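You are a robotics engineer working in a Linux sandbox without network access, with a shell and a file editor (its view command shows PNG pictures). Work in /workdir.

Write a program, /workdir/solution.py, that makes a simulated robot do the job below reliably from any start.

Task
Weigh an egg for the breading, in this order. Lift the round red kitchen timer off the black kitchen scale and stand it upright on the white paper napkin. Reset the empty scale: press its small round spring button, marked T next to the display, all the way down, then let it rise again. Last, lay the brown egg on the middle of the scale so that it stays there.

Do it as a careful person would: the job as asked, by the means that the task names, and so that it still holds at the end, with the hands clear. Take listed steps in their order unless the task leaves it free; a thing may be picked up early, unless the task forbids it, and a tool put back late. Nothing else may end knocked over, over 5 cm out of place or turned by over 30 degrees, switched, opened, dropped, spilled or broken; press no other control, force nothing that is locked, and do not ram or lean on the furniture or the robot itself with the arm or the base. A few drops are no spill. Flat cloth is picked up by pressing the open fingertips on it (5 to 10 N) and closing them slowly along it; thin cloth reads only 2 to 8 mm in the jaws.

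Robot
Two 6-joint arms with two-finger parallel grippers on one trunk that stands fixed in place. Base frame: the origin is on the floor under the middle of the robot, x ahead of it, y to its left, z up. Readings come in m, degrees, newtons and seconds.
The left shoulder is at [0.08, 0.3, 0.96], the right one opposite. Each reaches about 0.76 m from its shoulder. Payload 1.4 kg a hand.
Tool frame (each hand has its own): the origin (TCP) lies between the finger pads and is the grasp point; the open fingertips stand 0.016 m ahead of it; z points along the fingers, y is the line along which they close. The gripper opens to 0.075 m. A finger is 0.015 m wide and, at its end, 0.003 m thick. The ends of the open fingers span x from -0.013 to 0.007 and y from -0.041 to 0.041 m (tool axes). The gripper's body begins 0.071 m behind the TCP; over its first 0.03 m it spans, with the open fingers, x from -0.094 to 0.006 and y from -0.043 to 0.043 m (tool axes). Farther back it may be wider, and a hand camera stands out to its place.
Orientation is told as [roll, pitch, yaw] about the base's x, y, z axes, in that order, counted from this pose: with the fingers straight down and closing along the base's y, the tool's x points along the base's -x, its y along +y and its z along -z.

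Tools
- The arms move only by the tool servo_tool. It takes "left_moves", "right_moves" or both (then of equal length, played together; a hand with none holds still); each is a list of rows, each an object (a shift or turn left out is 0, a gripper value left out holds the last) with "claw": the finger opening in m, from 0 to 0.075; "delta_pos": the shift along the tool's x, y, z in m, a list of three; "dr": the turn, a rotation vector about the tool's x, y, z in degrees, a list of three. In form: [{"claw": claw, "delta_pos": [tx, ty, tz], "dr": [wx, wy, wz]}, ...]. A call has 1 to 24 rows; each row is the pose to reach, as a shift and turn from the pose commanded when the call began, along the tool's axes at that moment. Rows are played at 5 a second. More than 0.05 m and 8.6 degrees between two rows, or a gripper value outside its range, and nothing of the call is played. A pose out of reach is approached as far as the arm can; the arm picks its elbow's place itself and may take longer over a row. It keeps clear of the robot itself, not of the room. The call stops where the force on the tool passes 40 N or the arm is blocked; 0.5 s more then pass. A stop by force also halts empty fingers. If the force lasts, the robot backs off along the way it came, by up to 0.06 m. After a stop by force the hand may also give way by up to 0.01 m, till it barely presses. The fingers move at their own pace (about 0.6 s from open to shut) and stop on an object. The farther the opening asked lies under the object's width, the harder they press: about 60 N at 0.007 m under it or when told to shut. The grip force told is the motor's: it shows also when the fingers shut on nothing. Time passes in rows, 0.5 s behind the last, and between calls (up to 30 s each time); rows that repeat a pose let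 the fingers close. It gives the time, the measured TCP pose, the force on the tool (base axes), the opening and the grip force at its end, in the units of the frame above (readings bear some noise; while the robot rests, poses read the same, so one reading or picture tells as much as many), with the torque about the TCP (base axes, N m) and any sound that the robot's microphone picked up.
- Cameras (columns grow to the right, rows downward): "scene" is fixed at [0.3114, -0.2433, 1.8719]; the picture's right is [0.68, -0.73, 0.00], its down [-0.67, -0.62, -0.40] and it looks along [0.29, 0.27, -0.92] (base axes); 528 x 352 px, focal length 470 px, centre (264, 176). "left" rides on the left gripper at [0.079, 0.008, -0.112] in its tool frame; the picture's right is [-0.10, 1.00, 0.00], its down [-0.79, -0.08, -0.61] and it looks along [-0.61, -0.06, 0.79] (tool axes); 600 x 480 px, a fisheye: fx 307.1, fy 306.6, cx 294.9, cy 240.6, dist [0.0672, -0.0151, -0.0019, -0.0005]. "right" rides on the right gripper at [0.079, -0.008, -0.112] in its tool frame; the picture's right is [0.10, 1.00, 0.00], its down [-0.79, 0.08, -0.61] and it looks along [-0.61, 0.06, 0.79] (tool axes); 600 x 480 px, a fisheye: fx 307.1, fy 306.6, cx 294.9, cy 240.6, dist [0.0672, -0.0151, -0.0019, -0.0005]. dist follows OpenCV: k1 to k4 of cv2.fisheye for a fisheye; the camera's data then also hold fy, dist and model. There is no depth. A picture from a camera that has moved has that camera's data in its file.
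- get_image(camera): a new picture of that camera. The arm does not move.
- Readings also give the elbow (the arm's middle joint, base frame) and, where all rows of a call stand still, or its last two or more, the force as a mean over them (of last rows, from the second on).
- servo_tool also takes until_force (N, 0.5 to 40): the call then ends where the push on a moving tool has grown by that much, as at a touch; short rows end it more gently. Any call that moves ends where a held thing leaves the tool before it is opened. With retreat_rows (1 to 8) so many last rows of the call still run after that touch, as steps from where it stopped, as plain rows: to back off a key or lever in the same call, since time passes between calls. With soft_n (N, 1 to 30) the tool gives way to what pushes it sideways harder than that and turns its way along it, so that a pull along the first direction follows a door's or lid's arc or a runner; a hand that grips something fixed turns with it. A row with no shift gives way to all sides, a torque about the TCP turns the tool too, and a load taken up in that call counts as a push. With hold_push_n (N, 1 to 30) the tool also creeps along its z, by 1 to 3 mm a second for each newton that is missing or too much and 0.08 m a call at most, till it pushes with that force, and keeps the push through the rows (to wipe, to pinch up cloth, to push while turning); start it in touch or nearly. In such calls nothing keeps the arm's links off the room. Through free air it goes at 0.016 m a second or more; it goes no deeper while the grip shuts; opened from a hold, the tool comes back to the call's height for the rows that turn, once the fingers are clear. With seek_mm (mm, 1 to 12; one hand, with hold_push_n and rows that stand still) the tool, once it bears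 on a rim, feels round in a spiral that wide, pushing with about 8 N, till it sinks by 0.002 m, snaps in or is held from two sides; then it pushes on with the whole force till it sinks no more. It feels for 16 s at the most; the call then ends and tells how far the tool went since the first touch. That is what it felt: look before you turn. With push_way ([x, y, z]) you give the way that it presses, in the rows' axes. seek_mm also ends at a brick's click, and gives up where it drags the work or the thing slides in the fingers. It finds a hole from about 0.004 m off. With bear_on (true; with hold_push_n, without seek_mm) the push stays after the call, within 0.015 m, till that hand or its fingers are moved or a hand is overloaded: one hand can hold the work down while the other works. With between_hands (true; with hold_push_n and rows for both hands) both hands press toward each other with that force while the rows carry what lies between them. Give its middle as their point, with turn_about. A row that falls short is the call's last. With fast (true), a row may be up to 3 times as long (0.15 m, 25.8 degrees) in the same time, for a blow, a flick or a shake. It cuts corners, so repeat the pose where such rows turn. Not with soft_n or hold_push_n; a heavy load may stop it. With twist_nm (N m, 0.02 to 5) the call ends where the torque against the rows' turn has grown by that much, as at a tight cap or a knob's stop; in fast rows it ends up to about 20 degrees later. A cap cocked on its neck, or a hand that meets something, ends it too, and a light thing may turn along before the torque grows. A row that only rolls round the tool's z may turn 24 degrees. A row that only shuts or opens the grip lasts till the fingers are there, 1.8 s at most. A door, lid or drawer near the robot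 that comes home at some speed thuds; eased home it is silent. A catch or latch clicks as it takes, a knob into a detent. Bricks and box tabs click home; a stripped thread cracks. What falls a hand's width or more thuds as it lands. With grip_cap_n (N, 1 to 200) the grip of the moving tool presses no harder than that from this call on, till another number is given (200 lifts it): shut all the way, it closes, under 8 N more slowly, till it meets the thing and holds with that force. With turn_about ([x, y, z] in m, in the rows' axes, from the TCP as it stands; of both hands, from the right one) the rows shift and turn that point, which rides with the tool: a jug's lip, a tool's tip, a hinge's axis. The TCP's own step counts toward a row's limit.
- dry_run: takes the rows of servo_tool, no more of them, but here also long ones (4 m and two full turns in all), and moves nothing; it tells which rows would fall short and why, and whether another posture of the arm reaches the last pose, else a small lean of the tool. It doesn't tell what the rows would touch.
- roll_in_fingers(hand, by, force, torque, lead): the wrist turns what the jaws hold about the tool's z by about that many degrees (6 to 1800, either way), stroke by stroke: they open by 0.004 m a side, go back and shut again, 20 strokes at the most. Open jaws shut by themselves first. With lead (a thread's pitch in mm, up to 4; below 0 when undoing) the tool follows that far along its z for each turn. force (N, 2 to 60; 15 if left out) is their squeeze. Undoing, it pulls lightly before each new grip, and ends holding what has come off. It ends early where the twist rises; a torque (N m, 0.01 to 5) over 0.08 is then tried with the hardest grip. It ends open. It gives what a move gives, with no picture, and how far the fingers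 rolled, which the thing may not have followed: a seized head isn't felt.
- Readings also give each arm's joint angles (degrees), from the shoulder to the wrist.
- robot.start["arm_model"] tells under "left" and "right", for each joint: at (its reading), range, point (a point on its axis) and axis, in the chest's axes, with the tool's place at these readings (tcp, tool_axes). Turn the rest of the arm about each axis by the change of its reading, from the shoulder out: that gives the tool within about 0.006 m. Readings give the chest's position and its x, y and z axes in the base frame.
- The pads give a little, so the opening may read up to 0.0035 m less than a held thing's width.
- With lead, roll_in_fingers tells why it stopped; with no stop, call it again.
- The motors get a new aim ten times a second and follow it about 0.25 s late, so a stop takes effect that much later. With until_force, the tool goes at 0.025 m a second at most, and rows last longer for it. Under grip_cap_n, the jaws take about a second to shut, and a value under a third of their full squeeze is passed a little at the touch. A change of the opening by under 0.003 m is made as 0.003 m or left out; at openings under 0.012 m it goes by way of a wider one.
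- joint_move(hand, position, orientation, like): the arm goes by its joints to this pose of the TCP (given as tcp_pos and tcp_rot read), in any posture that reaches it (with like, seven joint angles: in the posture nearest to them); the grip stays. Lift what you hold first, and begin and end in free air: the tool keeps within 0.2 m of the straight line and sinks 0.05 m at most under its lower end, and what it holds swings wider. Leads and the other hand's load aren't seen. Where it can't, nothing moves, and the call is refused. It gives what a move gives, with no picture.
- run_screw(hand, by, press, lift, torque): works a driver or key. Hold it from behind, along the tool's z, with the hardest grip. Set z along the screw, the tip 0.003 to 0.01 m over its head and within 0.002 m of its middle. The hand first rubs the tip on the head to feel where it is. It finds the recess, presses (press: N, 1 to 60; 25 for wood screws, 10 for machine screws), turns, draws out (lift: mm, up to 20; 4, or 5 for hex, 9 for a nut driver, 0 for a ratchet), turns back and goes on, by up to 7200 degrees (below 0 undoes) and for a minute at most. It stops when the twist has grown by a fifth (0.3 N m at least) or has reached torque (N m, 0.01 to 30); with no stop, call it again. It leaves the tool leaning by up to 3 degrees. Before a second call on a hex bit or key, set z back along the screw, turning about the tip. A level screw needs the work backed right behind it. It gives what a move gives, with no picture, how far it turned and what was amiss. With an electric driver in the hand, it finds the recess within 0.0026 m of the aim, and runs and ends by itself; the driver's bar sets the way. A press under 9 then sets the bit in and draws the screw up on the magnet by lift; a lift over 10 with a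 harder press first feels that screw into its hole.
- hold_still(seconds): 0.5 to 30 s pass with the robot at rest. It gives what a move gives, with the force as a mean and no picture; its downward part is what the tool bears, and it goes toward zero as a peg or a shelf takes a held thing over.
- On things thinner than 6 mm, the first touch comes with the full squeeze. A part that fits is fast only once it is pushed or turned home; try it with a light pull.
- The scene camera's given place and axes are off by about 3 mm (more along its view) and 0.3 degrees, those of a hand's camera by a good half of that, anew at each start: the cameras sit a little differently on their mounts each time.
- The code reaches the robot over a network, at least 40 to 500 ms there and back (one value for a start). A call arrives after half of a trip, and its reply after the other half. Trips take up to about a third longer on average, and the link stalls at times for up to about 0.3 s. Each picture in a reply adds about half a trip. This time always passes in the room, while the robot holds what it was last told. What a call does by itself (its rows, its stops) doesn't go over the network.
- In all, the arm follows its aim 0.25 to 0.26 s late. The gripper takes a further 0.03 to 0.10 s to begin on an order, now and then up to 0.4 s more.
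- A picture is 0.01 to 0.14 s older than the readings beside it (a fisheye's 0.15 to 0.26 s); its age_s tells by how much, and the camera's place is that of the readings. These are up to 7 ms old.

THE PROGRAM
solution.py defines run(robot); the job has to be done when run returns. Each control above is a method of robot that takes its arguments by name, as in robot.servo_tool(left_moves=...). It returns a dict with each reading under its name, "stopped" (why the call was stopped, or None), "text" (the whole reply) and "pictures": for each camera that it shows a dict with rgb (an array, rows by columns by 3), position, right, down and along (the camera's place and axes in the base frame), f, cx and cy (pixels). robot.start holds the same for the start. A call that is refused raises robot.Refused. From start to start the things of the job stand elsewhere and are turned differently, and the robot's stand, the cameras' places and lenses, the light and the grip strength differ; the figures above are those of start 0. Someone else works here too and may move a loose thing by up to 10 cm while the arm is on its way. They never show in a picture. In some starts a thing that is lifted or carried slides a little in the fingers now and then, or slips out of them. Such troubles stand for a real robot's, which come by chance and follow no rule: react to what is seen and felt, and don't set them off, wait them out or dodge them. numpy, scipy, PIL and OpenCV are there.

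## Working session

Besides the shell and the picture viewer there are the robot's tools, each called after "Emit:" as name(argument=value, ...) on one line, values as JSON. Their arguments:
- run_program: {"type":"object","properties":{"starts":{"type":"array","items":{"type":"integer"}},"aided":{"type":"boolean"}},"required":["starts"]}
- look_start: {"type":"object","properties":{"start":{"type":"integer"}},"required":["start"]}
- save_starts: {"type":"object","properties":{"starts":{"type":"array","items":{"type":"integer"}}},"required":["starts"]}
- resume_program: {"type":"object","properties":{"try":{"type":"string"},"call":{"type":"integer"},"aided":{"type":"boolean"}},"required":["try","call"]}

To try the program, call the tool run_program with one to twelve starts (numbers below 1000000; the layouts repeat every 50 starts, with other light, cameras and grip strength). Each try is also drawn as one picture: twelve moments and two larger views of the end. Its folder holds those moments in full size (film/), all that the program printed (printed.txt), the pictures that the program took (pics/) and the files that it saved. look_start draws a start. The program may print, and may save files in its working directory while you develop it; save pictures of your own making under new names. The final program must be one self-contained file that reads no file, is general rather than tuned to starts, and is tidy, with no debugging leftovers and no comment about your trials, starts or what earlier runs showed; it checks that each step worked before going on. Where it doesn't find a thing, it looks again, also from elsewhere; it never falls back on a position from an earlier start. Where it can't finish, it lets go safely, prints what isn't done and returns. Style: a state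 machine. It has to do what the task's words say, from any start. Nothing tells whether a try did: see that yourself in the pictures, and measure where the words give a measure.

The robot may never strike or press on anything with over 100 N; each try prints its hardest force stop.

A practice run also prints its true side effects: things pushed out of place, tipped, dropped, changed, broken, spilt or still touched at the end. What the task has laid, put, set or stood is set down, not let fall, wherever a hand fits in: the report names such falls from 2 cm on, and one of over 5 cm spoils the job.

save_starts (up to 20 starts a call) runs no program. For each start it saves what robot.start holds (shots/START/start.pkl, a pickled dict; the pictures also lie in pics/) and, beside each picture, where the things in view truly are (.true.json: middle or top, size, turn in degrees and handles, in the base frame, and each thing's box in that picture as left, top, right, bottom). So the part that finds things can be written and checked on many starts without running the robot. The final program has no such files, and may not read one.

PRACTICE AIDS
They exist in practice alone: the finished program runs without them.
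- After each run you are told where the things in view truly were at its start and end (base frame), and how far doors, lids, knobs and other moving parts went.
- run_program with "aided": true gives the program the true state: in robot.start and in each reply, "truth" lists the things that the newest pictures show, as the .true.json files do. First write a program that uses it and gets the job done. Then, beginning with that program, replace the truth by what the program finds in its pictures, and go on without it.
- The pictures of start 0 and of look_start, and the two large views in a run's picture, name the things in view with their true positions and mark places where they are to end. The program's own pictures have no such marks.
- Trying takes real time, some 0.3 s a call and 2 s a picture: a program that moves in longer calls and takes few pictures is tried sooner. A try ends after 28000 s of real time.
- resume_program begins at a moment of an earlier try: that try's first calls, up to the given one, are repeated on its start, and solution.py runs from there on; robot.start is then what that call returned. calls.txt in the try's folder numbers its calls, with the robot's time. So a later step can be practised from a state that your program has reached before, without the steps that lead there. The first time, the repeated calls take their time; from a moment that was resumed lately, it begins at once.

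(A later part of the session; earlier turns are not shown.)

```bash
cd /workdir; cat dev/parts/head.py dev/parts/vision.py
```

```text
"""Weighs an egg: stands the timer on the napkin, presses the scale's tare button, lays the egg on the scale's middle.

The things are found by fitting their outlines to the pictures. The scene camera tells where they are; since the
hands lie some way off their readings, each close move is guided by that hand's own camera. Lengths are in m and
angles in radians.
"""
from collections import Counter
from dataclasses import dataclass

import cv2
import numpy as np
from numpy.linalg import norm
from scipy.spatial.transform import Rotation

UP = np.array([0.0, 0.0, 1.0])
FINGERS_DOWN = np.diag([-1.0, 1.0, -1.0])
WOOD = np.array([1.0, 0.695, 0.29])
LAYERS = ('grey', 'paper', 'display', 'red', 'shell', 'light')


class Trouble(Exception):
    """A step did not go as planned."""


def turn(axis, angle):
    return Rotation.from_euler(axis, angle).as_matrix()


def level(heading):
    return np.array([np.cos(heading), np.sin(heading), 0.0])


def attitude(heading, tilt):
    """Tool axes with the fingers leaning forward by tilt along heading, closing level."""
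    return turn('z', heading) @ turn('y', -tilt) @ FINGERS_DOWN


def wrap(angle, period=2 * np.pi):
    return (angle + period / 2) % period - period / 2


def unit(vectors):
    return vectors / (norm(vectors, axis=-1, keepdims=True) + 1e-12)


def ramp(value, low, high):
    return np.clip((value - low) / (high - low), 0, 1)


# ---------------------------------------------------------------------------------------------------- seeing

def colour_layers(rgb):
    """Per pixel, how much it looks like each of LAYERS. The table's wood sets the white balance."""
    image = cv2.GaussianBlur(rgb.astype(np.float32), (0, 0), 0.7)
    red, green, blue = cv2.split(image)
    hue = (green - blue) / np.maximum(red - blue, 1)
    wood = (red - blue > 0.4 * red) & (red > 60) & (red < 245) & (hue > 0.4) & (hue < 0.8)
    reference = np.median(image[wood], axis=0) if wood.sum() > 500 else 190 * WOOD
    red, green, blue = cv2.split((image * WOOD / reference).astype(np.float32))
    light = (red + green + blue) / 3
    hue = (green - blue + 0.015) / (np.maximum(red - blue, 0) + 0.03)
    warmth = (red - blue) / (red + 0.1)
    layers = {'grey': ramp(warmth, 0.58, 0.12),
              'paper': ramp(warmth, 0.45, 0.15) * ramp(light, 0.4, 0.7),
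              'display': ramp((green - 0.75 * red - 0.25 * blue) / (light + 0.3), 0.0, 0.04) * ramp(warmth, 0.35, 0.25),
              'red': ramp((red - 2 * green + blue) / (cv2.dilate(red, np.ones((5, 5))) + 0.1), 0.05, 0.4),
              'shell': ramp(hue, 0.53, 0.4) * ramp(hue, 0.12, 0.22) * ramp(warmth, 0.2, 0.35) * ramp(light, 0.06, 0.18),
              'light': 0.5 * np.log(light + 0.08)}
    return cv2.merge([layers[name].astype(np.float32) for name in LAYERS])


class Picture:
    """One picture as colour layers, with the camera's geometry and a mask of what is in clear view."""

    def __init__(self, shot):
        self.origin = np.array(shot['position'], float)
        self.axes = Rotation.from_matrix(np.array([shot['right'], shot['down'], shot['along']]).T).as_matrix()
        self.focal = np.array([shot['f'], shot.get('fy', shot['f'])])
        self.centre = np.array([shot['cx'], shot['cy']]) - 0.5
        self.fisheye = shot.get('dist')
        self.layers = colour_layers(shot['rgb'])
        self.clear = np.ones(self.layers.shape[:2], np.float32)
        if self.fisheye is not None:
            rows, columns = np.indices(self.clear.shape)
            self.clear[np.hypot(columns - self.centre[0], rows - self.centre[1]) > 1.05 * self.focal[0]] = 0
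        self.blurred = {}

    def project(self, points):
        local = (points - self.origin) @ self.axes
        if self.fisheye is None:
            return local[..., :2] / local[..., 2:] * self.focal + self.centre
        radius = norm(local[..., :2], axis=-1, keepdims=True) + 1e-12
        angle = np.arctan2(radius, local[..., 2:])
        angle = angle * np.polyval(np.r_[self.fisheye[::-1], 1], np.minimum(angle, 1.3) ** 2)
        return local[..., :2] / radius * angle * self.focal + self.centre

    def sample(self, pixels, blur=1):
        """The layers at rows of pixels, and whether these are in clear view."""
        if blur not in self.blurred:
            share = cv2.GaussianBlur(self.clear, (0, 0), blur)[..., None] + 1e-6
            smooth = cv2.GaussianBlur(self.layers * self.clear[..., None], (0, 0), blur) / share
            self.blurred[blur] = np.dstack([smooth, self.clear])
        values = cv2.remap(self.blurred[blur], pixels.astype(np.float32), None, cv2.INTER_LINEAR)
        return values[..., :-1], values[..., -1]

    def outline(self, cloud, spacing=5):
        """Evenly spaced points on the silhouette of a convex cloud, and its outward normals in the picture."""
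        rays = unit(cloud - self.origin)
        axis = unit(rays.mean(axis=0))
        if (rays @ axis).min() < 0.1:
            axis = -UP
        flat = rays / np.maximum(rays @ axis, 0.01)[:, None] @ np.linalg.svd(axis[None])[2][1:].T
        corners = cloud[cv2.convexHull((1e3 * flat).astype(np.float32), returnPoints=False)[:, 0]]
        shares = np.linspace(0, 1, 12, endpoint=False)[:, None]
        loop = (corners[:, None] + shares * (np.roll(corners, -1, axis=0) - corners)[:, None]).reshape(-1, 3)
        loop = np.vstack([loop, loop[0]])
        length = np.r_[0, np.cumsum(norm(np.diff(self.project(loop), axis=0), axis=1))]
        marks = np.linspace(0, length[-1], max(24, int(length[-1] / spacing)), endpoint=False)
        points, ahead, behind = (np.column_stack([np.interp(marks + shift, length, column, period=length[-1])
                                                  for column in loop.T]) for shift in (0, 1, -1))
        pixels = self.project(points)
        normals = unit(self.project(ahead) - self.project(behind))[:, ::-1] * [1, -1]
        return points, normals * np.sign(np.sum(normals * (pixels - pixels.mean(axis=0))))

    def hide(self, cloud, margin=3):
        """Masks out a convex thing that stands in front."""
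        points, normals = self.outline(cloud)
        cv2.fillPoly(self.clear, [np.round(self.project(points) + margin * normals).astype(np.int32)], 0)
        self.blurred = {}


class Part:
    """A convex piece of a model. The weights name the layers that are higher inside its outline than outside;
    any_step counts an edge of whatever colours, and foot_only leaves out all of the outline but its lower edge."""

    def __init__(self, cloud, any_step=0.0, foot_only=False, **weights):
        self.cloud, self.any_step, self.foot_only = np.array(cloud, float), any_step, foot_only
        self.weights = np.array([weights.get(name, 0.0) for name in LAYERS], np.float32)
        self.round = norm(self.cloud[:, :2].mean(axis=0)) < 1e-6

    def edge(self, picture, pos, axes, spacing=5):
        """Outline points in the model's frame, with their normals in the picture."""
        points, normals = picture.outline(self.cloud @ axes.T + pos, spacing)
        points, bottom = (points - pos) @ axes, self.cloud[:, 2].min()
        foot = points[:, 2] < bottom + 1e-4
        if self.round and (picture.origin - pos) @ axes[:, 2] < bottom:
            points[foot, :2] *= -1      # from below, what it stands on hides the far rim, and the near rim shows
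        keep = foot | (not self.foot_only)
        return points[keep], normals[keep]


@dataclass
class Sighting:
    pos: np.ndarray
    axes: np.ndarray
    support: np.ndarray = None      # per part: the share of its visible outline that lies on an edge
    seen: np.ndarray = None         # per part: how many outline points are in view
    likeness: float = 0.0

    @property
    def heading(self):
        return np.arctan2(self.axes[1, 0], self.axes[0, 0])

    @property
    def merit(self):
        return self.likeness + self.support[0]


def likeness(picture, model, places, axes):
    """For a model at each of places: how far its colours show inside its outlines and not around them, up to 1."""
    middle, total, score = places.mean(axis=0), 0, np.zeros(len(places))
    for part in model:
        colours = part.weights[:-1]
        if part.foot_only or not colours.any():
            continue
        rim = part.edge(picture, middle, axes, spacing=1e3)[0] @ axes.T
        spokes = rim - rim.mean(axis=0)
        inside = np.vstack([rim[::2] - 0.25 * spokes[::2], rim[1::4] - 0.7 * spokes[1::4]])
        for ring, sign in (inside, 1), (rim + 0.25 * unit(spokes) * np.minimum(norm(spokes, axis=1), 0.04)[:, None], -1):
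            values, clear = picture.sample(picture.project(places[:, None] + ring))
            score += sign * np.mean((values[..., :-1] @ colours - colours.sum() / 2) * clear, axis=1)
        total += colours.sum()
    return score / max(total, 1e-9)


def fit(picture, model, pos, axes, spread, pivot=None):
    """Shifts a model along its own axes and turns it about pivot, each way by about its spread, onto the picture's edges.

    The poses are drawn from a cloud that closes in on the best of them, while the picture is blurred less and less."""
    pivot = pos if pivot is None else pivot
    ways = np.diag(spread)[np.flatnonzero(spread)]
    random = np.random.default_rng(0)
    mean, cov = np.zeros(len(ways)), np.eye(len(ways))

    def placed(guess):
        shift, spin = (guess @ ways).reshape(2, 3) @ axes.T
        spin = Rotation.from_rotvec(spin).as_matrix()
        return pivot + shift + spin @ (pos - pivot), spin @ axes

    def pixels_at(guess):
        origin, frame = placed(guess)
        return picture.project(sites @ frame.T + origin)

    def contrast(pixels, blur):
        inner, inner_clear = picture.sample(pixels - (blur + 0.5) * normals, blur)
        outer, outer_clear = picture.sample(pixels + (blur + 0.5) * normals, blur)
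        step = inner - outer
        step[..., -1] = 0.3 * np.tanh(step[..., -1] / 0.3)
        either = np.hypot(step[..., -1], 0.3 * step[..., 0])
        return np.einsum('knl,nl->kn', step, weights) + either * any_step, inner_clear * outer_clear

    for sweep in range(40):
        if sweep % 5 == 0:
            edges = [part.edge(picture, *placed(mean)) for part in model]
            owner = np.repeat(np.arange(len(model)), [len(points) for points, _ in edges])
            sites, normals = (np.vstack(items) for items in zip(*edges))
            within = norm(pixels_at(mean) - picture.centre, axis=1) < 1.2 * picture.centre[0]
            if not within.any():
                return Sighting(pos, axes, np.zeros(len(model)), np.zeros(len(model)))
            owner, sites, normals = owner[within], sites[within], normals[within]
            weights = np.array([part.weights for part in model])[owner]
            any_step = np.array([part.any_step for part in model])[owner]
        pixels = pixels_at(mean)
        slope = np.array([pixels_at(mean + 0.01 * way) - pixels for way in np.eye(len(ways))]) / 0.01
        steps = random.multivariate_normal(np.zeros(len(ways)), cov, 300)
        moves = np.tensordot(steps, slope, 1)
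        scatter = np.median(np.sum(moves * normals, axis=2).std(axis=0))
        value, clear = contrast(pixels + moves, 2 ** int(np.log2(np.clip(0.8 * scatter, 1, 8))))
        score = np.sum(value * clear, axis=1) - 0.25 * np.sum((mean + steps) ** 2, axis=1)
        best = steps[np.argsort(-score)[:30]]
        mean, cov = mean + best.mean(axis=0), 0.3 * cov + 0.7 * best.T @ best / len(best)
        if scatter < 0.12:
            break
    origin, frame = placed(mean)
    (value,), (clear,) = contrast(pixels_at(mean)[None], 1)
    seen, borne_out = (np.bincount(owner, count, len(model)) for count in (clear, clear * (value > 0.12)))
    return Sighting(origin, frame, borne_out / np.maximum(seen, 8), seen, likeness(picture, model, origin[None], frame)[0])


def search(picture, thing, around, radius, rise):
    """Tries a thing all over a level disc and fits it, up to about rise off that level, at the likeliest places.

    Returns the best fit, or None where none is convincing. A wide search meets look-alikes, so it needs more proof."""
    wide = radius > 0.2
    span = np.arange(-radius, radius + thing.step / 2, thing.step)
    grid = np.array([(x, y, 0) for x in span for y in span if np.hypot(x, y) <= radius]) + around
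    headings = np.radians(thing.headings)
    spread = [thing.step, thing.step, rise, 0, 0, headings[-1] / len(headings)]
    scores = np.array([likeness(picture, thing.model, grid, turn('z', heading)) for heading in headings])
    found = []
    for _ in range(12 if wide else 5):
        row, cell = np.unravel_index(scores.argmax(), scores.shape)
        found.append(fit(picture, thing.model, grid[cell], turn('z', headings[row]), spread))
        scores[np.ix_(np.abs(wrap(headings - headings[row])) < 0.6, norm(grid - grid[cell], axis=1) < 5 * thing.step)] = -1
    best = max(found, key=lambda sighting: sighting.merit + 0.5 * sighting.support.mean())
    return best if best.merit > (1.5 if wide else thing.least_merit) else None
```

```bash
cd /workdir; cat dev/parts/models.py dev/parts/motion.py
```

```text
# ---------------------------------------------------------------------------------------------------- things

def lathe(profile, count=40):
    """Points on a body of revolution about z, from (radius, height) pairs."""
    return np.array([radius * level(angle) + height * UP for radius, height in profile
                     for angle in np.linspace(0, 2 * np.pi, count, endpoint=False)])


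def slab(half_x, half_y, cloud):
    """A cloud repeated at the four corners of a rectangle."""
    return np.vstack([np.add(cloud, (x, y, 0)) for x in (-half_x, half_x) for y in (-half_y, half_y)])


def fingers(shape, opening):
    return [np.add(shape, (0, opening / 2, 0)) * (1, side, 1) for side in (-1, 1)]


@dataclass(eq=False)
class Thing:
    """A thing of the job. Its model's origin is the middle of what it stands on."""
    name: str
    model: list
    step: float                     # grid on which it is searched for
    headings: tuple                 # turns in which it is searched for, in degrees
    least_merit: float              # of a convincing fit
    grip_heights: tuple = None      # the lowest and the highest place of the TCP over its foot
    lead: float = None              # how far ahead of the TCP it sits best on the pads
    widths: tuple = None            # the opening's range while it is held
    opening: float = None           # to reach round it
    squeeze: float = None           # N
    weight: float = None            # N
    lift: float = None              # the least height over the table at which it is carried


TABLE = 0.9                                     # height of the table's top
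PLATE = np.array([0.11, 0.085, 0.018])          # the scale's half length, half width and height
BUTTON = np.array([-0.086, -0.055, 0.021])      # top of the tare button, in the scale's frame
MIDDLE = np.array([0.016, 0.0, 0.018])          # middle of the weighing surface behind the display
ARC = np.linspace(-np.pi / 2, np.pi / 2, 13)
RIM = [(0.0185 + 0.0025 * np.cos(angle), 0.0155 + 0.0025 * np.sin(angle)) for angle in ARC[::2]]
CAP = [(0.0305, 0.0512), (0.0295, 0.056), (0.023, 0.0615)]
SHELL = lathe([(0.0217 * np.cos(angle), 0.028 * np.sin(angle)) for angle in ARC], 24)[:, ::-1] + 0.021 * UP

SCALE = Thing('scale', [Part(slab(0.089, 0.064, lathe(RIM, 24)), grey=1),
                        Part(slab(0.013, 0.031, [(-0.086, 0, 0.018)]), display=0.8, light=1)],
              step=0.012, headings=range(0, 360, 12), least_merit=1.3)
NAPKIN = Thing('napkin', [Part(slab(0.075, 0.06, [(0, 0, 0.001)]), paper=0.5, grey=0.5)],
               step=0.012, headings=range(0, 180, 15), least_merit=1.25)
TIMER = Thing('timer', [Part(lathe(CAP), red=1),
                        Part(lathe([(0.031, 0.0355)] + CAP), foot_only=True, light=1.5),
                        Part(lathe([(0.031, 0.0336)] + CAP), foot_only=True, light=-1.5),
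                        Part(lathe([(0.029, 0.001), (0.031, 0.003)] + CAP), any_step=1.5)],
              step=0.006, headings=(0,), least_merit=1.15,
              grip_heights=(0.022, 0.032), lead=0.0, widths=(0.054, 0.067), opening=0.075, squeeze=30, weight=1.8, lift=0.04)
EGG = Thing('egg', [Part(SHELL, any_step=0.7, shell=1)],
            step=0.006, headings=(0, 60, 120), least_merit=1.1,
            grip_heights=(0.023, 0.027), lead=0.004, widths=(0.034, 0.058), opening=0.068, squeeze=8, weight=0.55, lift=0.014)

# The gripper in its tool frame; a finger is given from its inner face outward.
FINGERTIP = [(0.005, 0, 0.0145), (0.005, 0.003, 0.0145), (-0.008, 0, 0.0145), (-0.016, 0, -0.0015),
             (-0.026, 0, -0.0135), (0.007, 0, -0.0135), (0.007, 0.008, -0.0135)]
FINGER = FINGERTIP + [(0.006, 0.025, -0.052), (0.008, 0.026, -0.068), (-0.06, 0, -0.06)]
FINGER_ROOM = [(0.005, 0.004, 0.016), (0.005, 0.012, 0.016), (-0.01, 0.008, 0.024), (0.015, 0.012, 0), (0, 0.022, -0.03)]
PALM = slab(0.05, 0.065, [(-0.042, 0, -0.064), (-0.042, 0, -0.105)])
PRESSING_EDGE = np.array([0.004, 0.0, 0.016])
CAMERA = np.array([0.079, 0.0, -0.112])
CAMERA_ROOM = 0.021                             # the least height of the camera over a surface


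# ---------------------------------------------------------------------------------------------------- arms

class Link:
    """Passes calls on to the robot and keeps the newest readings."""

    def __init__(self, robot):
        self.robot = robot
        self.readings = robot.start

    def call(self, control, **args):
        reply = getattr(self.robot, control)(**args)
        if 'left_tcp_pos' in reply:
            self.readings = reply
        return reply


class Arm:
    """One arm in the frame of its own readings: kinematics, and moves that lead each joint by its friction lag."""

    LAG = np.radians([0.17, 0.68, 0.52, 0.40, 0.33, 0.29])
    STIFFNESS = np.array([80.0, 80.0, 80.0, 10.0, 10.0, 10.0])

    def __init__(self, link, side):
        self.link, self.side = link, side
        model = link.robot.start['arm_model'][side]
        chest = np.array(link.robot.start['chest position'])
        point, roll_axis = np.array(model['point']) + chest, np.array(model['axis'][6])
        wrist = point[6] + roll_axis * ((point[5] - point[6]) @ roll_axis)
        self.base = np.r_[point[0][:2], point[1][2]]
        self.offset = norm(point[1] - self.base)
        self.upper, self.fore, self.short = norm(point[3] - point[1]), norm(point[4] - point[3]), norm(wrist - point[4])
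        self.wrist_to_tcp = np.array(model['tool_axes']) @ (np.array(model['tcp']) + chest - wrist)
        self.aim = self.joints(*self.read_pose())
        self.load = 0.0

    def read(self, name):
        return self.link.readings[f'{self.side}_{name}']

    def read_pose(self):
        axes = Rotation.from_euler('xyz', self.read('tcp_rot'), degrees=True).as_matrix() @ FINGERS_DOWN
        return np.array(self.read('tcp_pos'), float), axes

    def bearing(self, point):
        return np.arctan2(point[1] - self.base[1], point[0] - self.base[0])

    def distance(self, point):
        return norm(point[:2] - self.base[:2])

    def joints(self, pos, axes):
        """Swing, shoulder, elbow bend, wrist pitch, wrist yaw and roll for a pose; out of reach, the bend is 0."""
        wrist = pos - axes @ self.wrist_to_tcp
        swing = self.bearing(wrist)
        pitch, yaw, roll = Rotation.from_matrix(turn('z', -swing) @ axes @ FINGERS_DOWN).as_euler('YXZ')
        out = self.distance(wrist) - self.offset + self.short * np.sin(pitch)
        up = wrist[2] - self.base[2] + self.short * np.cos(pitch)
        cosine = (out ** 2 + up ** 2 - self.upper ** 2 - self.fore ** 2) / (2 * self.upper * self.fore)
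        bend = np.arccos(np.clip(cosine, -1, 1))
        shoulder = np.arctan2(out, up) - np.arctan2(self.fore * np.sin(bend), self.upper + self.fore * np.cos(bend))
        return np.array([swing, shoulder, bend, np.pi + pitch - shoulder - bend, yaw, roll])

    def pose_at(self, joints):
        swing, yaw, roll = joints[[0, 4, 5]]
        leans, lengths = np.cumsum(joints[1:4]), np.array([self.upper, self.fore, self.short])
        wrist = self.base + level(swing) * (self.offset + lengths @ np.sin(leans)) + UP * (lengths @ np.cos(leans))
        axes = turn('z', swing) @ turn('YXZ', [leans[2] - np.pi, yaw, roll]) @ FINGERS_DOWN
        return wrist + axes @ self.wrist_to_tcp, axes

    def spare_bend(self, pos, axes):
        """The elbow's bend at a pose in degrees, or 0 where the arm cannot take that pose."""
        _, _, bend, pitch, yaw, roll = np.degrees(self.joints(pos, axes))
        return bend if bend < 150 and -68 < pitch < 97 and abs(yaw) < 75 and abs(roll) < 100 else 0.0

    def sag(self, joints):
        """How far each joint must be led to bear the load in the hand."""
        height = self.pose_at(joints)[0][2]
        lever = np.array([self.pose_at(joints + 1e-4 * unit)[0][2] - height for unit in np.eye(6)]) / 1e-4
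        return self.load * lever / self.STIFFNESS

    def aims_along(self, path):
        """Aims that make the joints follow a path that begins where they are."""
        lag = np.clip(self.aim - path[0] - self.sag(path[0]), -self.LAG, self.LAG)
        aims = []
        for before, joints in zip(path, path[1:]):
            share = np.minimum(1, np.abs(joints - before) / (0.15 * self.LAG))
            lag = lag + share * (np.sign(joints - before) * self.LAG - lag)
            aims.append(joints + lag + self.sag(joints))
            aims[-1][2] = max(aims[-1][2], np.radians(4))
        return aims

    def path(self, pos, axes, step, straight=True):
        """Joint angles on the way to a pose, along a line or joint by joint, easing in and out."""
        start, start_axes = self.read_pose()
        first, last = self.joints(start, start_axes), self.joints(pos, axes)
        spin = Rotation.from_matrix(axes @ start_axes.T).as_rotvec()
        count = int(np.ceil(max(norm(pos - start) / step, norm(spin) / np.radians(5), np.abs(last - first).max() / 0.12, 1)))
        shares = np.linspace(0, 1, count + 1)
        if count > 2:
            shares = np.r_[0, 0.4 / count, shares[1:-1], 1 - 0.3 / count, 1]
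        if not straight:
            return [first + share * (last - first) for share in shares]
        return [self.joints(start + share * (pos - start), Rotation.from_rotvec(share * spin).as_matrix() @ start_axes)
                for share in shares]

    def play(self, aims, claw=None, **options):
        """Sends joint aims as tool rows and returns the replies' text."""
        text = ''
        for first in range(0, len(aims), 24):
            origin, origin_axes = self.pose_at(self.aim)
            rows = []
            for aim in aims[first:first + 24]:
                pos, axes = self.pose_at(aim)
                rows.append({'delta_pos': ((pos - origin) @ origin_axes).tolist(),
                             'dr': Rotation.from_matrix(origin_axes.T @ axes).as_rotvec(degrees=True).tolist()})
                if claw is not None:
                    rows[-1]['claw'] = float(claw)
            reply = self.link.call('servo_tool', **{f'{self.side}_moves': rows}, **options)
            self.aim, text = aim, text + reply['text']
            if reply['stopped']:
                self.aim = self.joints(*self.read_pose())
                raise Trouble(f'the {self.side} arm was stopped: {reply["stopped"]}')
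        return text

    def move(self, pos, axes, step=0.025, straight=True, **options):
        """A move through free air. Lag that friction cannot explain corrects the belief about the aim."""
        path = self.path(pos, axes, step, straight)
        self.play(self.aims_along(path), **options)
        joints = self.joints(*self.read_pose())
        lag, travel = self.aim - joints - self.sag(joints), path[-1] - path[-2]
        moved = np.abs(joints - path[0]) > self.LAG
        likely = np.clip(lag, -1.6 * self.LAG, 1.6 * self.LAG)
        likely += np.where(moved, 0.35 * (np.sign(travel) * self.LAG - likely), 0)
        self.aim = self.aim + likely - lag

    def push(self, pos, axes, rows=2):
        """Aims at a pose that may lie beyond a surface; the soft joints turn the excess into a light force."""
        path = self.path(pos, axes, step=1.0)
        goal, start = self.aims_along([path[0], path[-1]])[-1], self.aim
        return self.play([start + (goal - start) * share for share in np.linspace(0, 1, rows + 1)[1:]])
```

```bash
cd /workdir; cat dev/parts/hand.py
```

```text
class Hand(Arm):
    """An arm with its gripper and camera, in the frame in which the things are seen.

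    shift and twist take the read pose to the true one, and mount is how far the camera sits off its stated place."""

    SAFE_HEIGHT = TABLE + 0.13

    def __init__(self, link, side):
        super().__init__(link, side)
        self.shift, self.twist, self.mount = np.zeros(3), np.eye(3), np.zeros(3)
        self.inward = -np.sign(self.base[1])
        self.calibrated = self.located = self.parked = False
        self.held = self.foot = None        # the thing in the fingers, and where its foot is in the tool frame

    def pose(self):
        pos, axes = self.read_pose()
        return pos + self.shift, axes @ self.twist

    def as_read(self, pos, axes):
        return pos - self.shift, axes @ self.twist.T

    def heading(self):
        closing = self.pose()[1][:, 1]
        return np.arctan2(-closing[0], closing[1])

    def slack(self, pos, axes):
        return self.spare_bend(*self.as_read(pos, axes))

    def reachable(self, pos, axes):
        """A place, drawn toward the shoulder as far as it takes to keep the elbow from stretching."""
        for _ in range(20):
            if self.joints(*self.as_read(pos, axes))[2] < np.radians(12):
                pos = pos - 0.002 * level(self.bearing(pos))
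        return pos

    def facing(self, pos):
        """The steepest attitude that leaves the elbow well bent at pos."""
        for tilt in np.radians(np.arange(20, 62, 2)):
            axes = attitude(self.bearing(pos), tilt)
            if self.slack(pos, axes) > 38:
                break
        return axes

    def go(self, pos, axes, within=None, **options):
        """Moves to a pose and, given a tolerance, repeats the move where it has ended outside of that."""
        self.parked = False
        pos = self.reachable(pos, axes)
        for _ in range(3):
            self.move(*self.as_read(pos, axes), **options)
            miss = norm(self.pose()[0] - pos)
            if miss > 0.04:
                raise Trouble(f'the {self.side} arm fell short of its aim')
            if within is None or miss < within:
                break

    def overhead(self, pos):
        """A point at a safe height over pos, drawn toward the shoulder so that it stays in reach."""
        rise = max(0.0, self.SAFE_HEIGHT - pos[2])
        back = min(rise, 0.5 * max(0.0, self.distance(pos) - 0.35))
        return pos + rise * UP - back * level(self.bearing(pos))

    def travel(self, pos, axes, claw=None):
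        """Goes to a pose; a far one is reached by way of the safe height."""
        here, here_axes = self.pose()
        if norm(pos - here) > 0.11:
            if here[2] < self.SAFE_HEIGHT - 0.01:
                self.go(self.overhead(here), here_axes)
            self.go(self.overhead(pos), axes, straight=False, step=0.03, claw=claw)
        if norm(pos - self.pose()[0]) > 0.006 or norm(pos - here) <= 0.11:
            self.go(pos, axes, step=0.018, claw=claw)

    def outpost(self, heading, distance, height):
        """A point given from the shoulder's axis and from the table's top."""
        return np.r_[self.base[:2], TABLE + height] + distance * level(heading)

    def park(self):
        """Draws back beside the trunk, out of the scene camera's way."""
        if not self.parked:
            heading = np.radians(-45) * self.inward
            self.travel(self.outpost(heading, 0.26, 0.15), attitude(heading, 0.25))
            self.parked = True

    def look(self, masked=True):
        """A picture of the hand's camera, placed as truly as is known, with the gripper masked out."""
        picture = Picture(self.link.call('get_image', camera=self.side)['pictures'][self.side])
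        (read_pos, read_axes), (pos, axes) = self.read_pose(), self.pose()
        picture.origin = pos + axes @ ((picture.origin - read_pos) @ read_axes + self.mount)
        picture.axes = axes @ read_axes.T @ picture.axes
        if masked:
            for cloud in fingers(FINGER, self.read('opening')) + [PALM]:
                picture.hide(cloud @ axes.T + pos)
        return picture

    def calibrate(self):
        """Finds how the camera sits from the open fingertips, seen against the table."""
        for heading in np.radians([-8, 8, 0]) * self.inward:
            self.travel(self.outpost(heading, 0.39, 0.13), attitude(heading, 0.25), claw=0.075)
            pos, axes = self.pose()
            model = [Part(cloud, light=-2) for cloud in fingers(FINGERTIP, self.read('opening'))]
            tips = fit(self.look(masked=False), model, pos, axes, [0.002, 0.002, 0.002, 0, 0, 0])
            if tips.support.min() > 0.45:
                self.mount -= (tips.pos - pos) @ axes
                break
        self.calibrated = True

    def locate(self, picture, scale):
        """Corrects the hand's pose, and the picture's, by where the scale shows in it. Tells whether that worked."""
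        pos, axes = self.pose()
        spread = [0.005] * 3 + [0.02] * 3 if self.located else [0.01] * 3 + [0.05] * 3
        shown = fit(picture, SCALE.model, scale.pos, scale.axes, spread, pivot=pos)
        outline, display = shown.support
        if shown.seen[0] < 70 or not (outline > 0.78 or outline > 0.5 and display > 0.7):
            return False
        spin = scale.axes @ shown.axes.T
        picture.origin, picture.axes = scale.pos + spin @ (picture.origin - shown.pos), spin @ picture.axes
        read_pos, read_axes = self.read_pose()
        self.shift, self.twist = scale.pos + spin @ (pos - shown.pos) - read_pos, read_axes.T @ spin @ axes
        self.located = True
        return True

    def holding(self):
        return self.held is not None and self.held.widths[0] < self.read('opening') < self.held.widths[1]

    def held_foot(self):
        pos, axes = self.pose()
        return pos + axes @ self.foot

    def seize(self, thing, foot):
        self.play([self.aim], claw=0, grip_cap_n=thing.squeeze)
        pos, axes = self.pose()
        self.held, self.foot = thing, (foot - pos) @ axes
        if not self.holding():
            raise Trouble(f'the fingers missed the {thing.name}')
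        self.load = thing.weight

    def bring(self, foot, axes, **options):
        """Moves so that the held thing's foot comes to a place."""
        self.go(foot - axes @ self.foot, axes, **options)
        if not self.holding():
            raise Trouble(f'the {self.held.name} has slipped out')

    def set_down(self, foot):
        """Lowers the held thing onto a place, at last in small steps till the hand sinks no further, and eases off."""
        axes = self.pose()[1]
        pos, axes = self.as_read(self.reachable(foot - axes @ self.foot, axes), axes)
        height = np.inf
        for gap in np.arange(0.008, -0.04, -0.003):
            self.push(pos + gap * UP, axes, rows=4 if height == np.inf else 1)
            before, height = height, self.read_pose()[0][2]
            if before - height < 0.001 and height > pos[2] + gap + 0.0035:
                break
        self.load = 0.0
        self.play([self.joints(*self.read_pose())])

    def let_go(self):
        """Opens by stages, so that the thing can settle between the fingers, and draws back."""
        self.held, self.load = None, 0.0
        for claw in min(self.read('opening') + 0.006, 0.075), 0.075:
            self.play([self.aim], claw=claw)
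        pos, axes = self.pose()
        self.go(pos - 0.045 * level(self.heading()) + 0.025 * UP, axes, step=0.012)
```

```bash
cd /workdir; cat dev/parts/job.py
```

```text
# ---------------------------------------------------------------------------------------------------- the job

@dataclass
class Grip:
    """How one hand takes a thing to a place: the tool keeps its tilt, so that the thing stays level."""
    cost: float
    hand: Hand
    thing: Thing
    heading: float
    tilt: float
    height: float       # of the TCP over the thing's foot
    goal: np.ndarray    # where the foot is to go, from the napkin or the scale that it goes onto
    onto: Thing

    @property
    def axes(self):
        return attitude(self.heading, self.tilt)

    def station(self, foot, back=0.0, up=0.0):
        return foot + (self.height + up) * UP - (self.thing.lead + back) * level(self.heading)


class Job:
    """The state machine. Each state is a method that returns the next one; the survey picks the step that is due."""

    HOVER, NEAR = (0.06, 0.07), (0.045, 0.012)      # stations on the way to a grip: how far back and up
    CLEARANCE = 0.016                               # under what is carried
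    LEG = 0.08                                      # of a carry, between two looks at the load
    TRIES = 6                                       # of each step

    def __init__(self, robot):
        self.link = Link(robot)
        self.hands = [Hand(self.link, side) for side in ('right', 'left')]
        self.seen, self.overview = {}, None
        self.thing = self.grip = None
        self.tries = Counter()
        self.done = {'stand the timer on the napkin': False, 'reset the scale': False, 'lay the egg on the scale': False}
        self.confirmed = False

    def run(self):
        state = self.survey
        while state is not None:
            try:
                state = state()
            except (Trouble, self.link.robot.Refused) as trouble:
                print(f'{state.__name__}: {trouble}')
                self.tries['trouble'] += 1
                state = self.recover if self.tries['trouble'] <= 3 * self.TRIES and state != self.give_up else None
        undone = [step for step, done in self.done.items() if not done]
        print('Not done: ' + '; '.join(undone) if undone else 'The job is done.')

    # States

    def survey(self):
        """Looks the table over with the hands out of the way."""
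        stand, reset, lay = self.done
        self.grip = None
        if not self.find([SCALE, NAPKIN, TIMER] + [EGG] * self.done[reset]):
            return self.attempt('look', self.survey)
        napkin, scale = self.seen[NAPKIN], self.seen[SCALE]
        self.done[stand] = all(np.abs((self.seen[TIMER].pos - napkin.pos) @ napkin.axes)[:2] < (0.042, 0.027))
        self.done[lay] = self.done[reset] and norm(self.seen[EGG].pos - scale.pos - scale.axes @ MIDDLE) < 0.016
        if not self.done[stand]:
            self.thing = TIMER
            return self.attempt(stand, self.take)
        if not self.done[reset]:
            return self.attempt(reset, self.tare)
        if not self.done[lay]:
            self.thing, self.confirmed = EGG, False
            return self.attempt(lay, self.take)
        return None if self.confirmed else self.confirm

    def take(self):
        """Closes in on the thing by stages, looking at each, then grips it."""
        thing = self.thing
        self.grip = self.choose_grip(thing)
        hand = self.grip.hand
        self.prepare(hand)
        for _ in range(7):
            self.grip = grip = self.choose_grip(thing)
            before = self.seen[thing].pos
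            if grip.hand is not hand:
                return self.survey
            hover = grip.station(before, *self.HOVER)
            there = norm(hover - hand.pose()[0]) < 0.02 and abs(wrap(grip.heading - hand.heading())) < 0.3
            if there:
                self.link.call('hold_still', seconds=0.5)
            else:
                hand.travel(hover, grip.axes, claw=thing.opening)
            self.sight(hand, thing)
            if there and norm(self.seen[thing].pos - before) < 0.006:
                break
        else:
            raise Trouble(f'the {thing.name} does not keep its place')
        hand.go(grip.station(self.seen[thing].pos, *self.NEAR), grip.axes, within=0.004, step=0.015)
        self.follow(hand, thing, depth=0.005)
        for _ in range(3):
            hand.go(grip.station(self.seen[thing].pos), grip.axes, step=0.01)
            self.follow(hand, thing, depth=0)
            miss = (grip.station(self.seen[thing].pos) - hand.pose()[0]) @ turn('z', grip.heading)
            if all(np.abs(miss) < (0.005, 0.003, 0.004)):
                break
        if norm(miss) > 0.01:
            raise Trouble(f'the fingers do not get round the {thing.name}')
        hand.seize(thing, self.seen[thing].pos)
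        return self.put

    def put(self):
        """Carries the held thing low to its place, checks that place from there and sets the thing down."""
        grip, hand = self.grip, self.grip.hand
        for _ in range(4):
            goal = self.place(grip.onto, grip.goal)
            axes = attitude(hand.bearing(goal), grip.tilt)
            if not hand.slack(goal - 0.025 * level(hand.bearing(goal)) - axes @ hand.foot, axes):
                raise Trouble(f'the {grip.onto.name} has got out of reach')
            picture = self.carry(hand, goal, grip.tilt)
            if grip.onto is SCALE:
                self.sight_scale(hand, picture)
            else:
                self.seen[NAPKIN] = self.settle(hand, NAPKIN, search(picture, NAPKIN, self.seen[NAPKIN].pos, 0.13, 0.004))
            if norm(self.place(grip.onto, grip.goal) - goal) < 0.012:
                break
        else:
            raise Trouble(f'the {grip.onto.name} does not keep its place')
        self.seen[grip.thing].pos = self.place(grip.onto, grip.goal)
        hand.set_down(self.seen[grip.thing].pos)
        hand.let_go()
        return self.survey

    def tare(self):
        """Presses the button with the shut fingertips till it clicks, then on to its stop, and lets it rise."""
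        hand = min(self.hands, key=lambda hand: hand.distance(self.place(SCALE, BUTTON)))
        self.prepare(hand)
        axes = hand.facing(self.place(SCALE, BUTTON) + 0.04 * UP)
        height = 0.04
        for _ in range(6):
            hand.travel(self.place(SCALE, BUTTON) - axes @ PRESSING_EDGE + height * UP, axes, claw=0)
            self.sight_scale(hand, hand.look())
            pos, true_axes = hand.pose()
            miss = self.place(SCALE, BUTTON) - pos - true_axes @ PRESSING_EDGE
            if height < 0.02 and norm(miss[:2]) < 0.0035:
                break
            height = 0.01 if norm(miss[:2]) < 0.015 else 0.04
        else:
            raise Trouble('the fingertips do not get over the button')
        touch, read_axes = hand.as_read(pos + miss, true_axes)
        for depth in np.arange(0.007, 0.028, 0.005):
            clicked = 'click' in hand.push(touch - depth * UP, read_axes, rows=4)
            if clicked:
                hand.push(touch - (depth + 0.009) * UP, read_axes, rows=4)
                break
        hand.go(pos + 0.02 * UP, axes, step=0.008)
        if not clicked:
            raise Trouble('the button did not click')
        self.done['reset the scale'] = True
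        return self.survey

    def confirm(self):
        """Gives the egg time to roll off, if it is going to."""
        self.link.call('hold_still', seconds=3)
        self.confirmed = True
        return self.survey

    def recover(self):
        """Sets down what is still held and frees the fingers."""
        for hand in self.hands:
            if hand.holding():
                foot = hand.held_foot()
                hand.set_down(np.r_[foot[:2], self.floor(foot, 0.03)])
            if hand.held is not None:
                hand.let_go()
            elif hand.pose()[0][2] < TABLE + 0.06 and not hand.parked:
                pos, axes = hand.pose()
                hand.go(pos - 0.02 * level(hand.heading()) + 0.03 * UP, axes, step=0.012)
        return self.survey

    def give_up(self):
        for hand in self.hands:
            hand.park()

    def attempt(self, step, state):
        self.tries[step] += 1
        return state if self.tries[step] <= self.TRIES else self.give_up

    # Where things are

    def place(self, thing, point):
        return self.seen[thing].pos + self.seen[thing].axes @ point

    def floor(self, point, margin=0.0):
        """The height of the table or, within margin of the scale, of its plate."""
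        scale = self.seen[SCALE]
        over = all(np.abs((point - scale.pos) @ scale.axes)[:2] < PLATE[:2] + margin)
        return TABLE + over * PLATE[2]

    def grounded(self, thing, point):
        """Where a thing over this point comes to stand."""
        return np.r_[point[:2], self.floor(point) if thing.weight else TABLE]

    def views(self):
        """Pictures of the table, each with how far off its levels may be: the scene camera's first, then the hands'."""
        for hand in self.hands:
            hand.park()
        self.overview = Picture(self.link.call('get_image', camera='scene')['pictures']['scene'])
        yield self.overview, 0.0
        for hand in self.hands:
            pictures = []
            for heading in np.radians([0, 30]) * hand.inward:
                hand.travel(hand.outpost(heading, 0.38, 0.17), attitude(heading, 0.3), claw=0.075)
                pictures.append((hand.look(), 0.01))
            hand.park()
            yield from pictures

    def find(self, things):
        """Finds all these things anew, the scale first."""
        missing = list(things)
        for picture, rise in self.views():
            for thing in list(missing):
                if thing is not SCALE and SCALE in missing:
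                    break
                sighting = search(picture, thing, self.seen[thing].pos, 0.06, rise) if thing in self.seen else None
                sighting = sighting or search(picture, thing, np.array([0.55, 0.0, TABLE]), 0.55, rise)
                if sighting and thing.weight:
                    sighting = search(picture, thing, self.grounded(thing, sighting.pos), 0.03, rise)
                if sighting:
                    sighting.pos = self.grounded(thing, sighting.pos)
                    self.seen[thing] = sighting
                    missing.remove(thing)
            if not missing:
                return True
        print('not found: ' + ', '.join(thing.name for thing in missing))
        return False

    def prepare(self, hand):
        """Before a hand's first work, finds where its camera and the hand itself truly are."""
        if not hand.calibrated:
            hand.calibrate()
        if not hand.located:
            middle = self.seen[SCALE].pos
            lookout = middle - 0.1 * level(hand.bearing(middle)) + 0.135 * UP
            hand.travel(lookout, hand.facing(lookout), claw=0.075)
            self.sight_scale(hand, hand.look())

    def sight_scale(self, hand, picture):
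        """Locates the hand by the scale, which is searched for if it is no longer where it was."""
        if not hand.locate(picture, self.seen[SCALE]):
            moved = search(picture, SCALE, self.seen[SCALE].pos, 0.13, 0.004)
            if moved is not None:
                moved.pos[2] = TABLE
                self.seen[SCALE] = moved
            if moved is None or not hand.locate(picture, moved):
                raise Trouble(f'the {hand.side} hand does not see the scale')

    def sight(self, hand, thing):
        """Searches for a thing, which may have been moved, with the hand's camera."""
        picture = hand.look()
        if self.seen[thing].pos[2] > TABLE:
            hand.locate(picture, self.seen[SCALE])
        self.seen[thing] = self.settle(hand, thing, search(picture, thing, self.seen[thing].pos, 0.13, 0.004))

    def follow(self, hand, thing, depth):
        """Checks from close by that a thing is still in its place and refines that. depth is the leeway in distance."""
        known = self.seen[thing]
        axes = known.axes if thing is EGG else turn('z', hand.heading())
        spread = [0.005, 0.005, 0.004, 0, 0, 0.15] if thing is EGG else [depth, 0.005, 0.003, 0, 0, 0]
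        sighting = fit(hand.look(), thing.model, known.pos, axes, spread)
        if sighting.likeness < 0.1 or sighting.likeness + sighting.support.max() < 0.85 or norm(sighting.pos - known.pos) > 0.02:
            sighting = None
        self.seen[thing] = self.settle(hand, thing, sighting)

    def settle(self, hand, thing, sighting):
        """Puts a sighting onto the surface under it; what it seemed to float by is the hand's error in height."""
        if sighting is None:
            raise Trouble(f'the {hand.side} hand does not see the {thing.name} where it was')
        error = sighting.pos[2] - self.grounded(thing, sighting.pos)[2]
        sighting.pos[2] -= error
        hand.shift[2] -= np.clip(error, -0.012, 0.012)
        return sighting

    def watch_load(self, hand):
        """Notes how far the held thing has slid in the fingers. Returns the picture, with that thing masked out."""
        picture, (pos, axes), thing = hand.look(), hand.pose(), hand.held
        foot, upright = hand.held_foot(), turn('z', hand.heading())
        spread = [0.004, 0.001, 0.005, 0, 0, 0.4] if thing is EGG else [0.002, 0.001, 0.005, 0, 0, 0]
        fits = [fit(picture, thing.model, foot - slide * UP, upright, spread) for slide in (0, 0.01, 0.02)]
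        best = max(fits, key=lambda sighting: sighting.merit)
        if best.merit > 1:
            foot, upright = best.pos, best.axes
            hand.foot = (foot - pos) @ axes
        picture.hide(thing.model[-1].cloud @ upright.T + foot, margin=5)
        return picture

    # How to get them there

    def choose_grip(self, thing):
        """The best grip to take a thing to its place or, where no hand reaches both, to where the other one takes over."""
        source = self.seen[thing].pos
        onto, goal = (NAPKIN, np.zeros(3)) if thing is TIMER else (SCALE, MIDDLE)
        grips = [self.plan(hand, thing, source, onto, goal) for hand in self.hands]
        if not any(grips):
            first, second = sorted(self.hands, key=lambda hand: hand.distance(source))
            spots = [MIDDLE + (x, y, 0) for x in (0, -0.035) for y in (-0.035, 0, 0.035)]
            grips = [self.plan(first, thing, source, SCALE, spot) for spot in spots
                     if self.plan(second, thing, self.place(SCALE, spot), onto, goal)]
        if not any(grips):
            raise Trouble(f'no hand can take the {thing.name} to the {onto.name}')
        return min(filter(None, grips), key=lambda grip: grip.cost)

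    def plan(self, hand, thing, source, onto, goal):
        """The best grip of one hand, or None. It keeps the elbow bent, the camera off the surfaces and the fingers
        off other things, and takes the egg across its narrow side."""
        bearing, base = hand.bearing(source), self.seen[onto]
        if max(hand.distance(source), hand.distance(self.place(onto, goal))) > 0.72:
            return None
        inward = -level(hand.bearing(self.place(onto, goal))) @ base.axes
        grips = []
        for tilt in np.radians(np.arange(20, 61, 2)):
            for short in 0.0, 0.01:
                target = self.place(onto, goal + short * inward)
                end_axes = attitude(hand.bearing(target), tilt)
                for swerve in np.radians(np.arange(-60, 61, 10) if thing is EGG else [0]):
                    axes = attitude(bearing + swerve, tilt)
                    height = max(self.floor(foot + frame @ CAMERA, 0.02) + CAMERA_ROOM - (foot + frame @ CAMERA)[2]
                                 for foot, frame in ((source, axes), (target, end_axes)))
                    if height > thing.grip_heights[1]:
                        continue
                    grip = Grip(0.0, hand, thing, bearing + swerve, tilt, max(height, thing.grip_heights[0]), goal + short * inward, onto)
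                    lift = self.floor(source, 0.05) - source[2] + self.CLEARANCE
                    slack = hand.slack(target + (grip.height + self.CLEARANCE) * UP, end_axes)
                    if slack < 10:
                        continue
                    slack = min([slack] + [hand.slack(grip.station(source, *station), axes) for station in ((0, lift), self.HOVER)])
                    if slack < 10:
                        continue
                    grip.cost = (tilt / 0.7) ** 2 + (max(0, 40 - slack) / 14) ** 2 + short / 0.01 + (swerve / 1.3) ** 2
                    if thing is EGG:
                        grip.cost += (wrap(grip.heading - self.seen[EGG].heading, np.pi) / 0.45) ** 2
                        grip.cost += 12 * (source[2] == TABLE) * self.clutter(grip.station(source), axes, thing.opening)
                    if self.grip is not None:
                        grip.cost += 1.5 * (hand is not self.grip.hand or abs(wrap(grip.heading - self.grip.heading)) > 0.6)
                    grips.append(grip)
        return min(grips, key=lambda grip: grip.cost, default=None)

    def clutter(self, pos, axes, opening):
        """The share of the room round the fingers behind which the scene camera saw something else than wood."""
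        points = np.vstack(fingers(FINGER_ROOM, opening)) @ axes.T + pos
        values, clear = self.overview.sample(self.overview.project(points)[None])
        return np.mean(clear * ramp(values[..., LAYERS.index('grey')] + values[..., LAYERS.index('red')], 0.5, 0.9))

    def carry(self, hand, target, tilt):
        """Lifts the held thing and takes it over a place, close above the table and the scale, so that it cannot fall far."""
        start, heading = hand.held_foot(), hand.heading()
        swing = wrap(hand.bearing(target) - heading)
        route = [(start + share * (target - start), attitude(heading + share * swing, tilt)) for share in np.linspace(0, 1, 21)]
        camera = CAMERA - hand.foot
        headroom = (attitude(0, tilt) @ camera)[2] - CAMERA_ROOM
        floors = [max(self.floor(foot, 0.05), self.floor(foot + axes @ camera, 0.03) - headroom) for foot, axes in route]
        levels = np.maximum(np.maximum(floors[:-1], floors[1:]) + self.CLEARANCE, TABLE + hand.held.lift)
        legs = np.ceil(norm(target - start) / self.LEG)
        breaks = sorted({*np.linspace(0, len(levels), int(legs) + 1).astype(int), *np.flatnonzero(np.diff(levels)) + 1})
        for first, last in zip(breaks, breaks[1:]):
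            if abs(hand.held_foot()[2] - levels[first]) > 0.007:
                hand.bring(np.r_[route[first][0][:2], levels[first]], route[first][1], step=0.006)
            hand.bring(np.r_[route[last][0][:2], levels[first]], route[last][1], within=0.006, step=0.015)
            picture = self.watch_load(hand)
        return picture


def run(robot):
    Job(robot).run()
```

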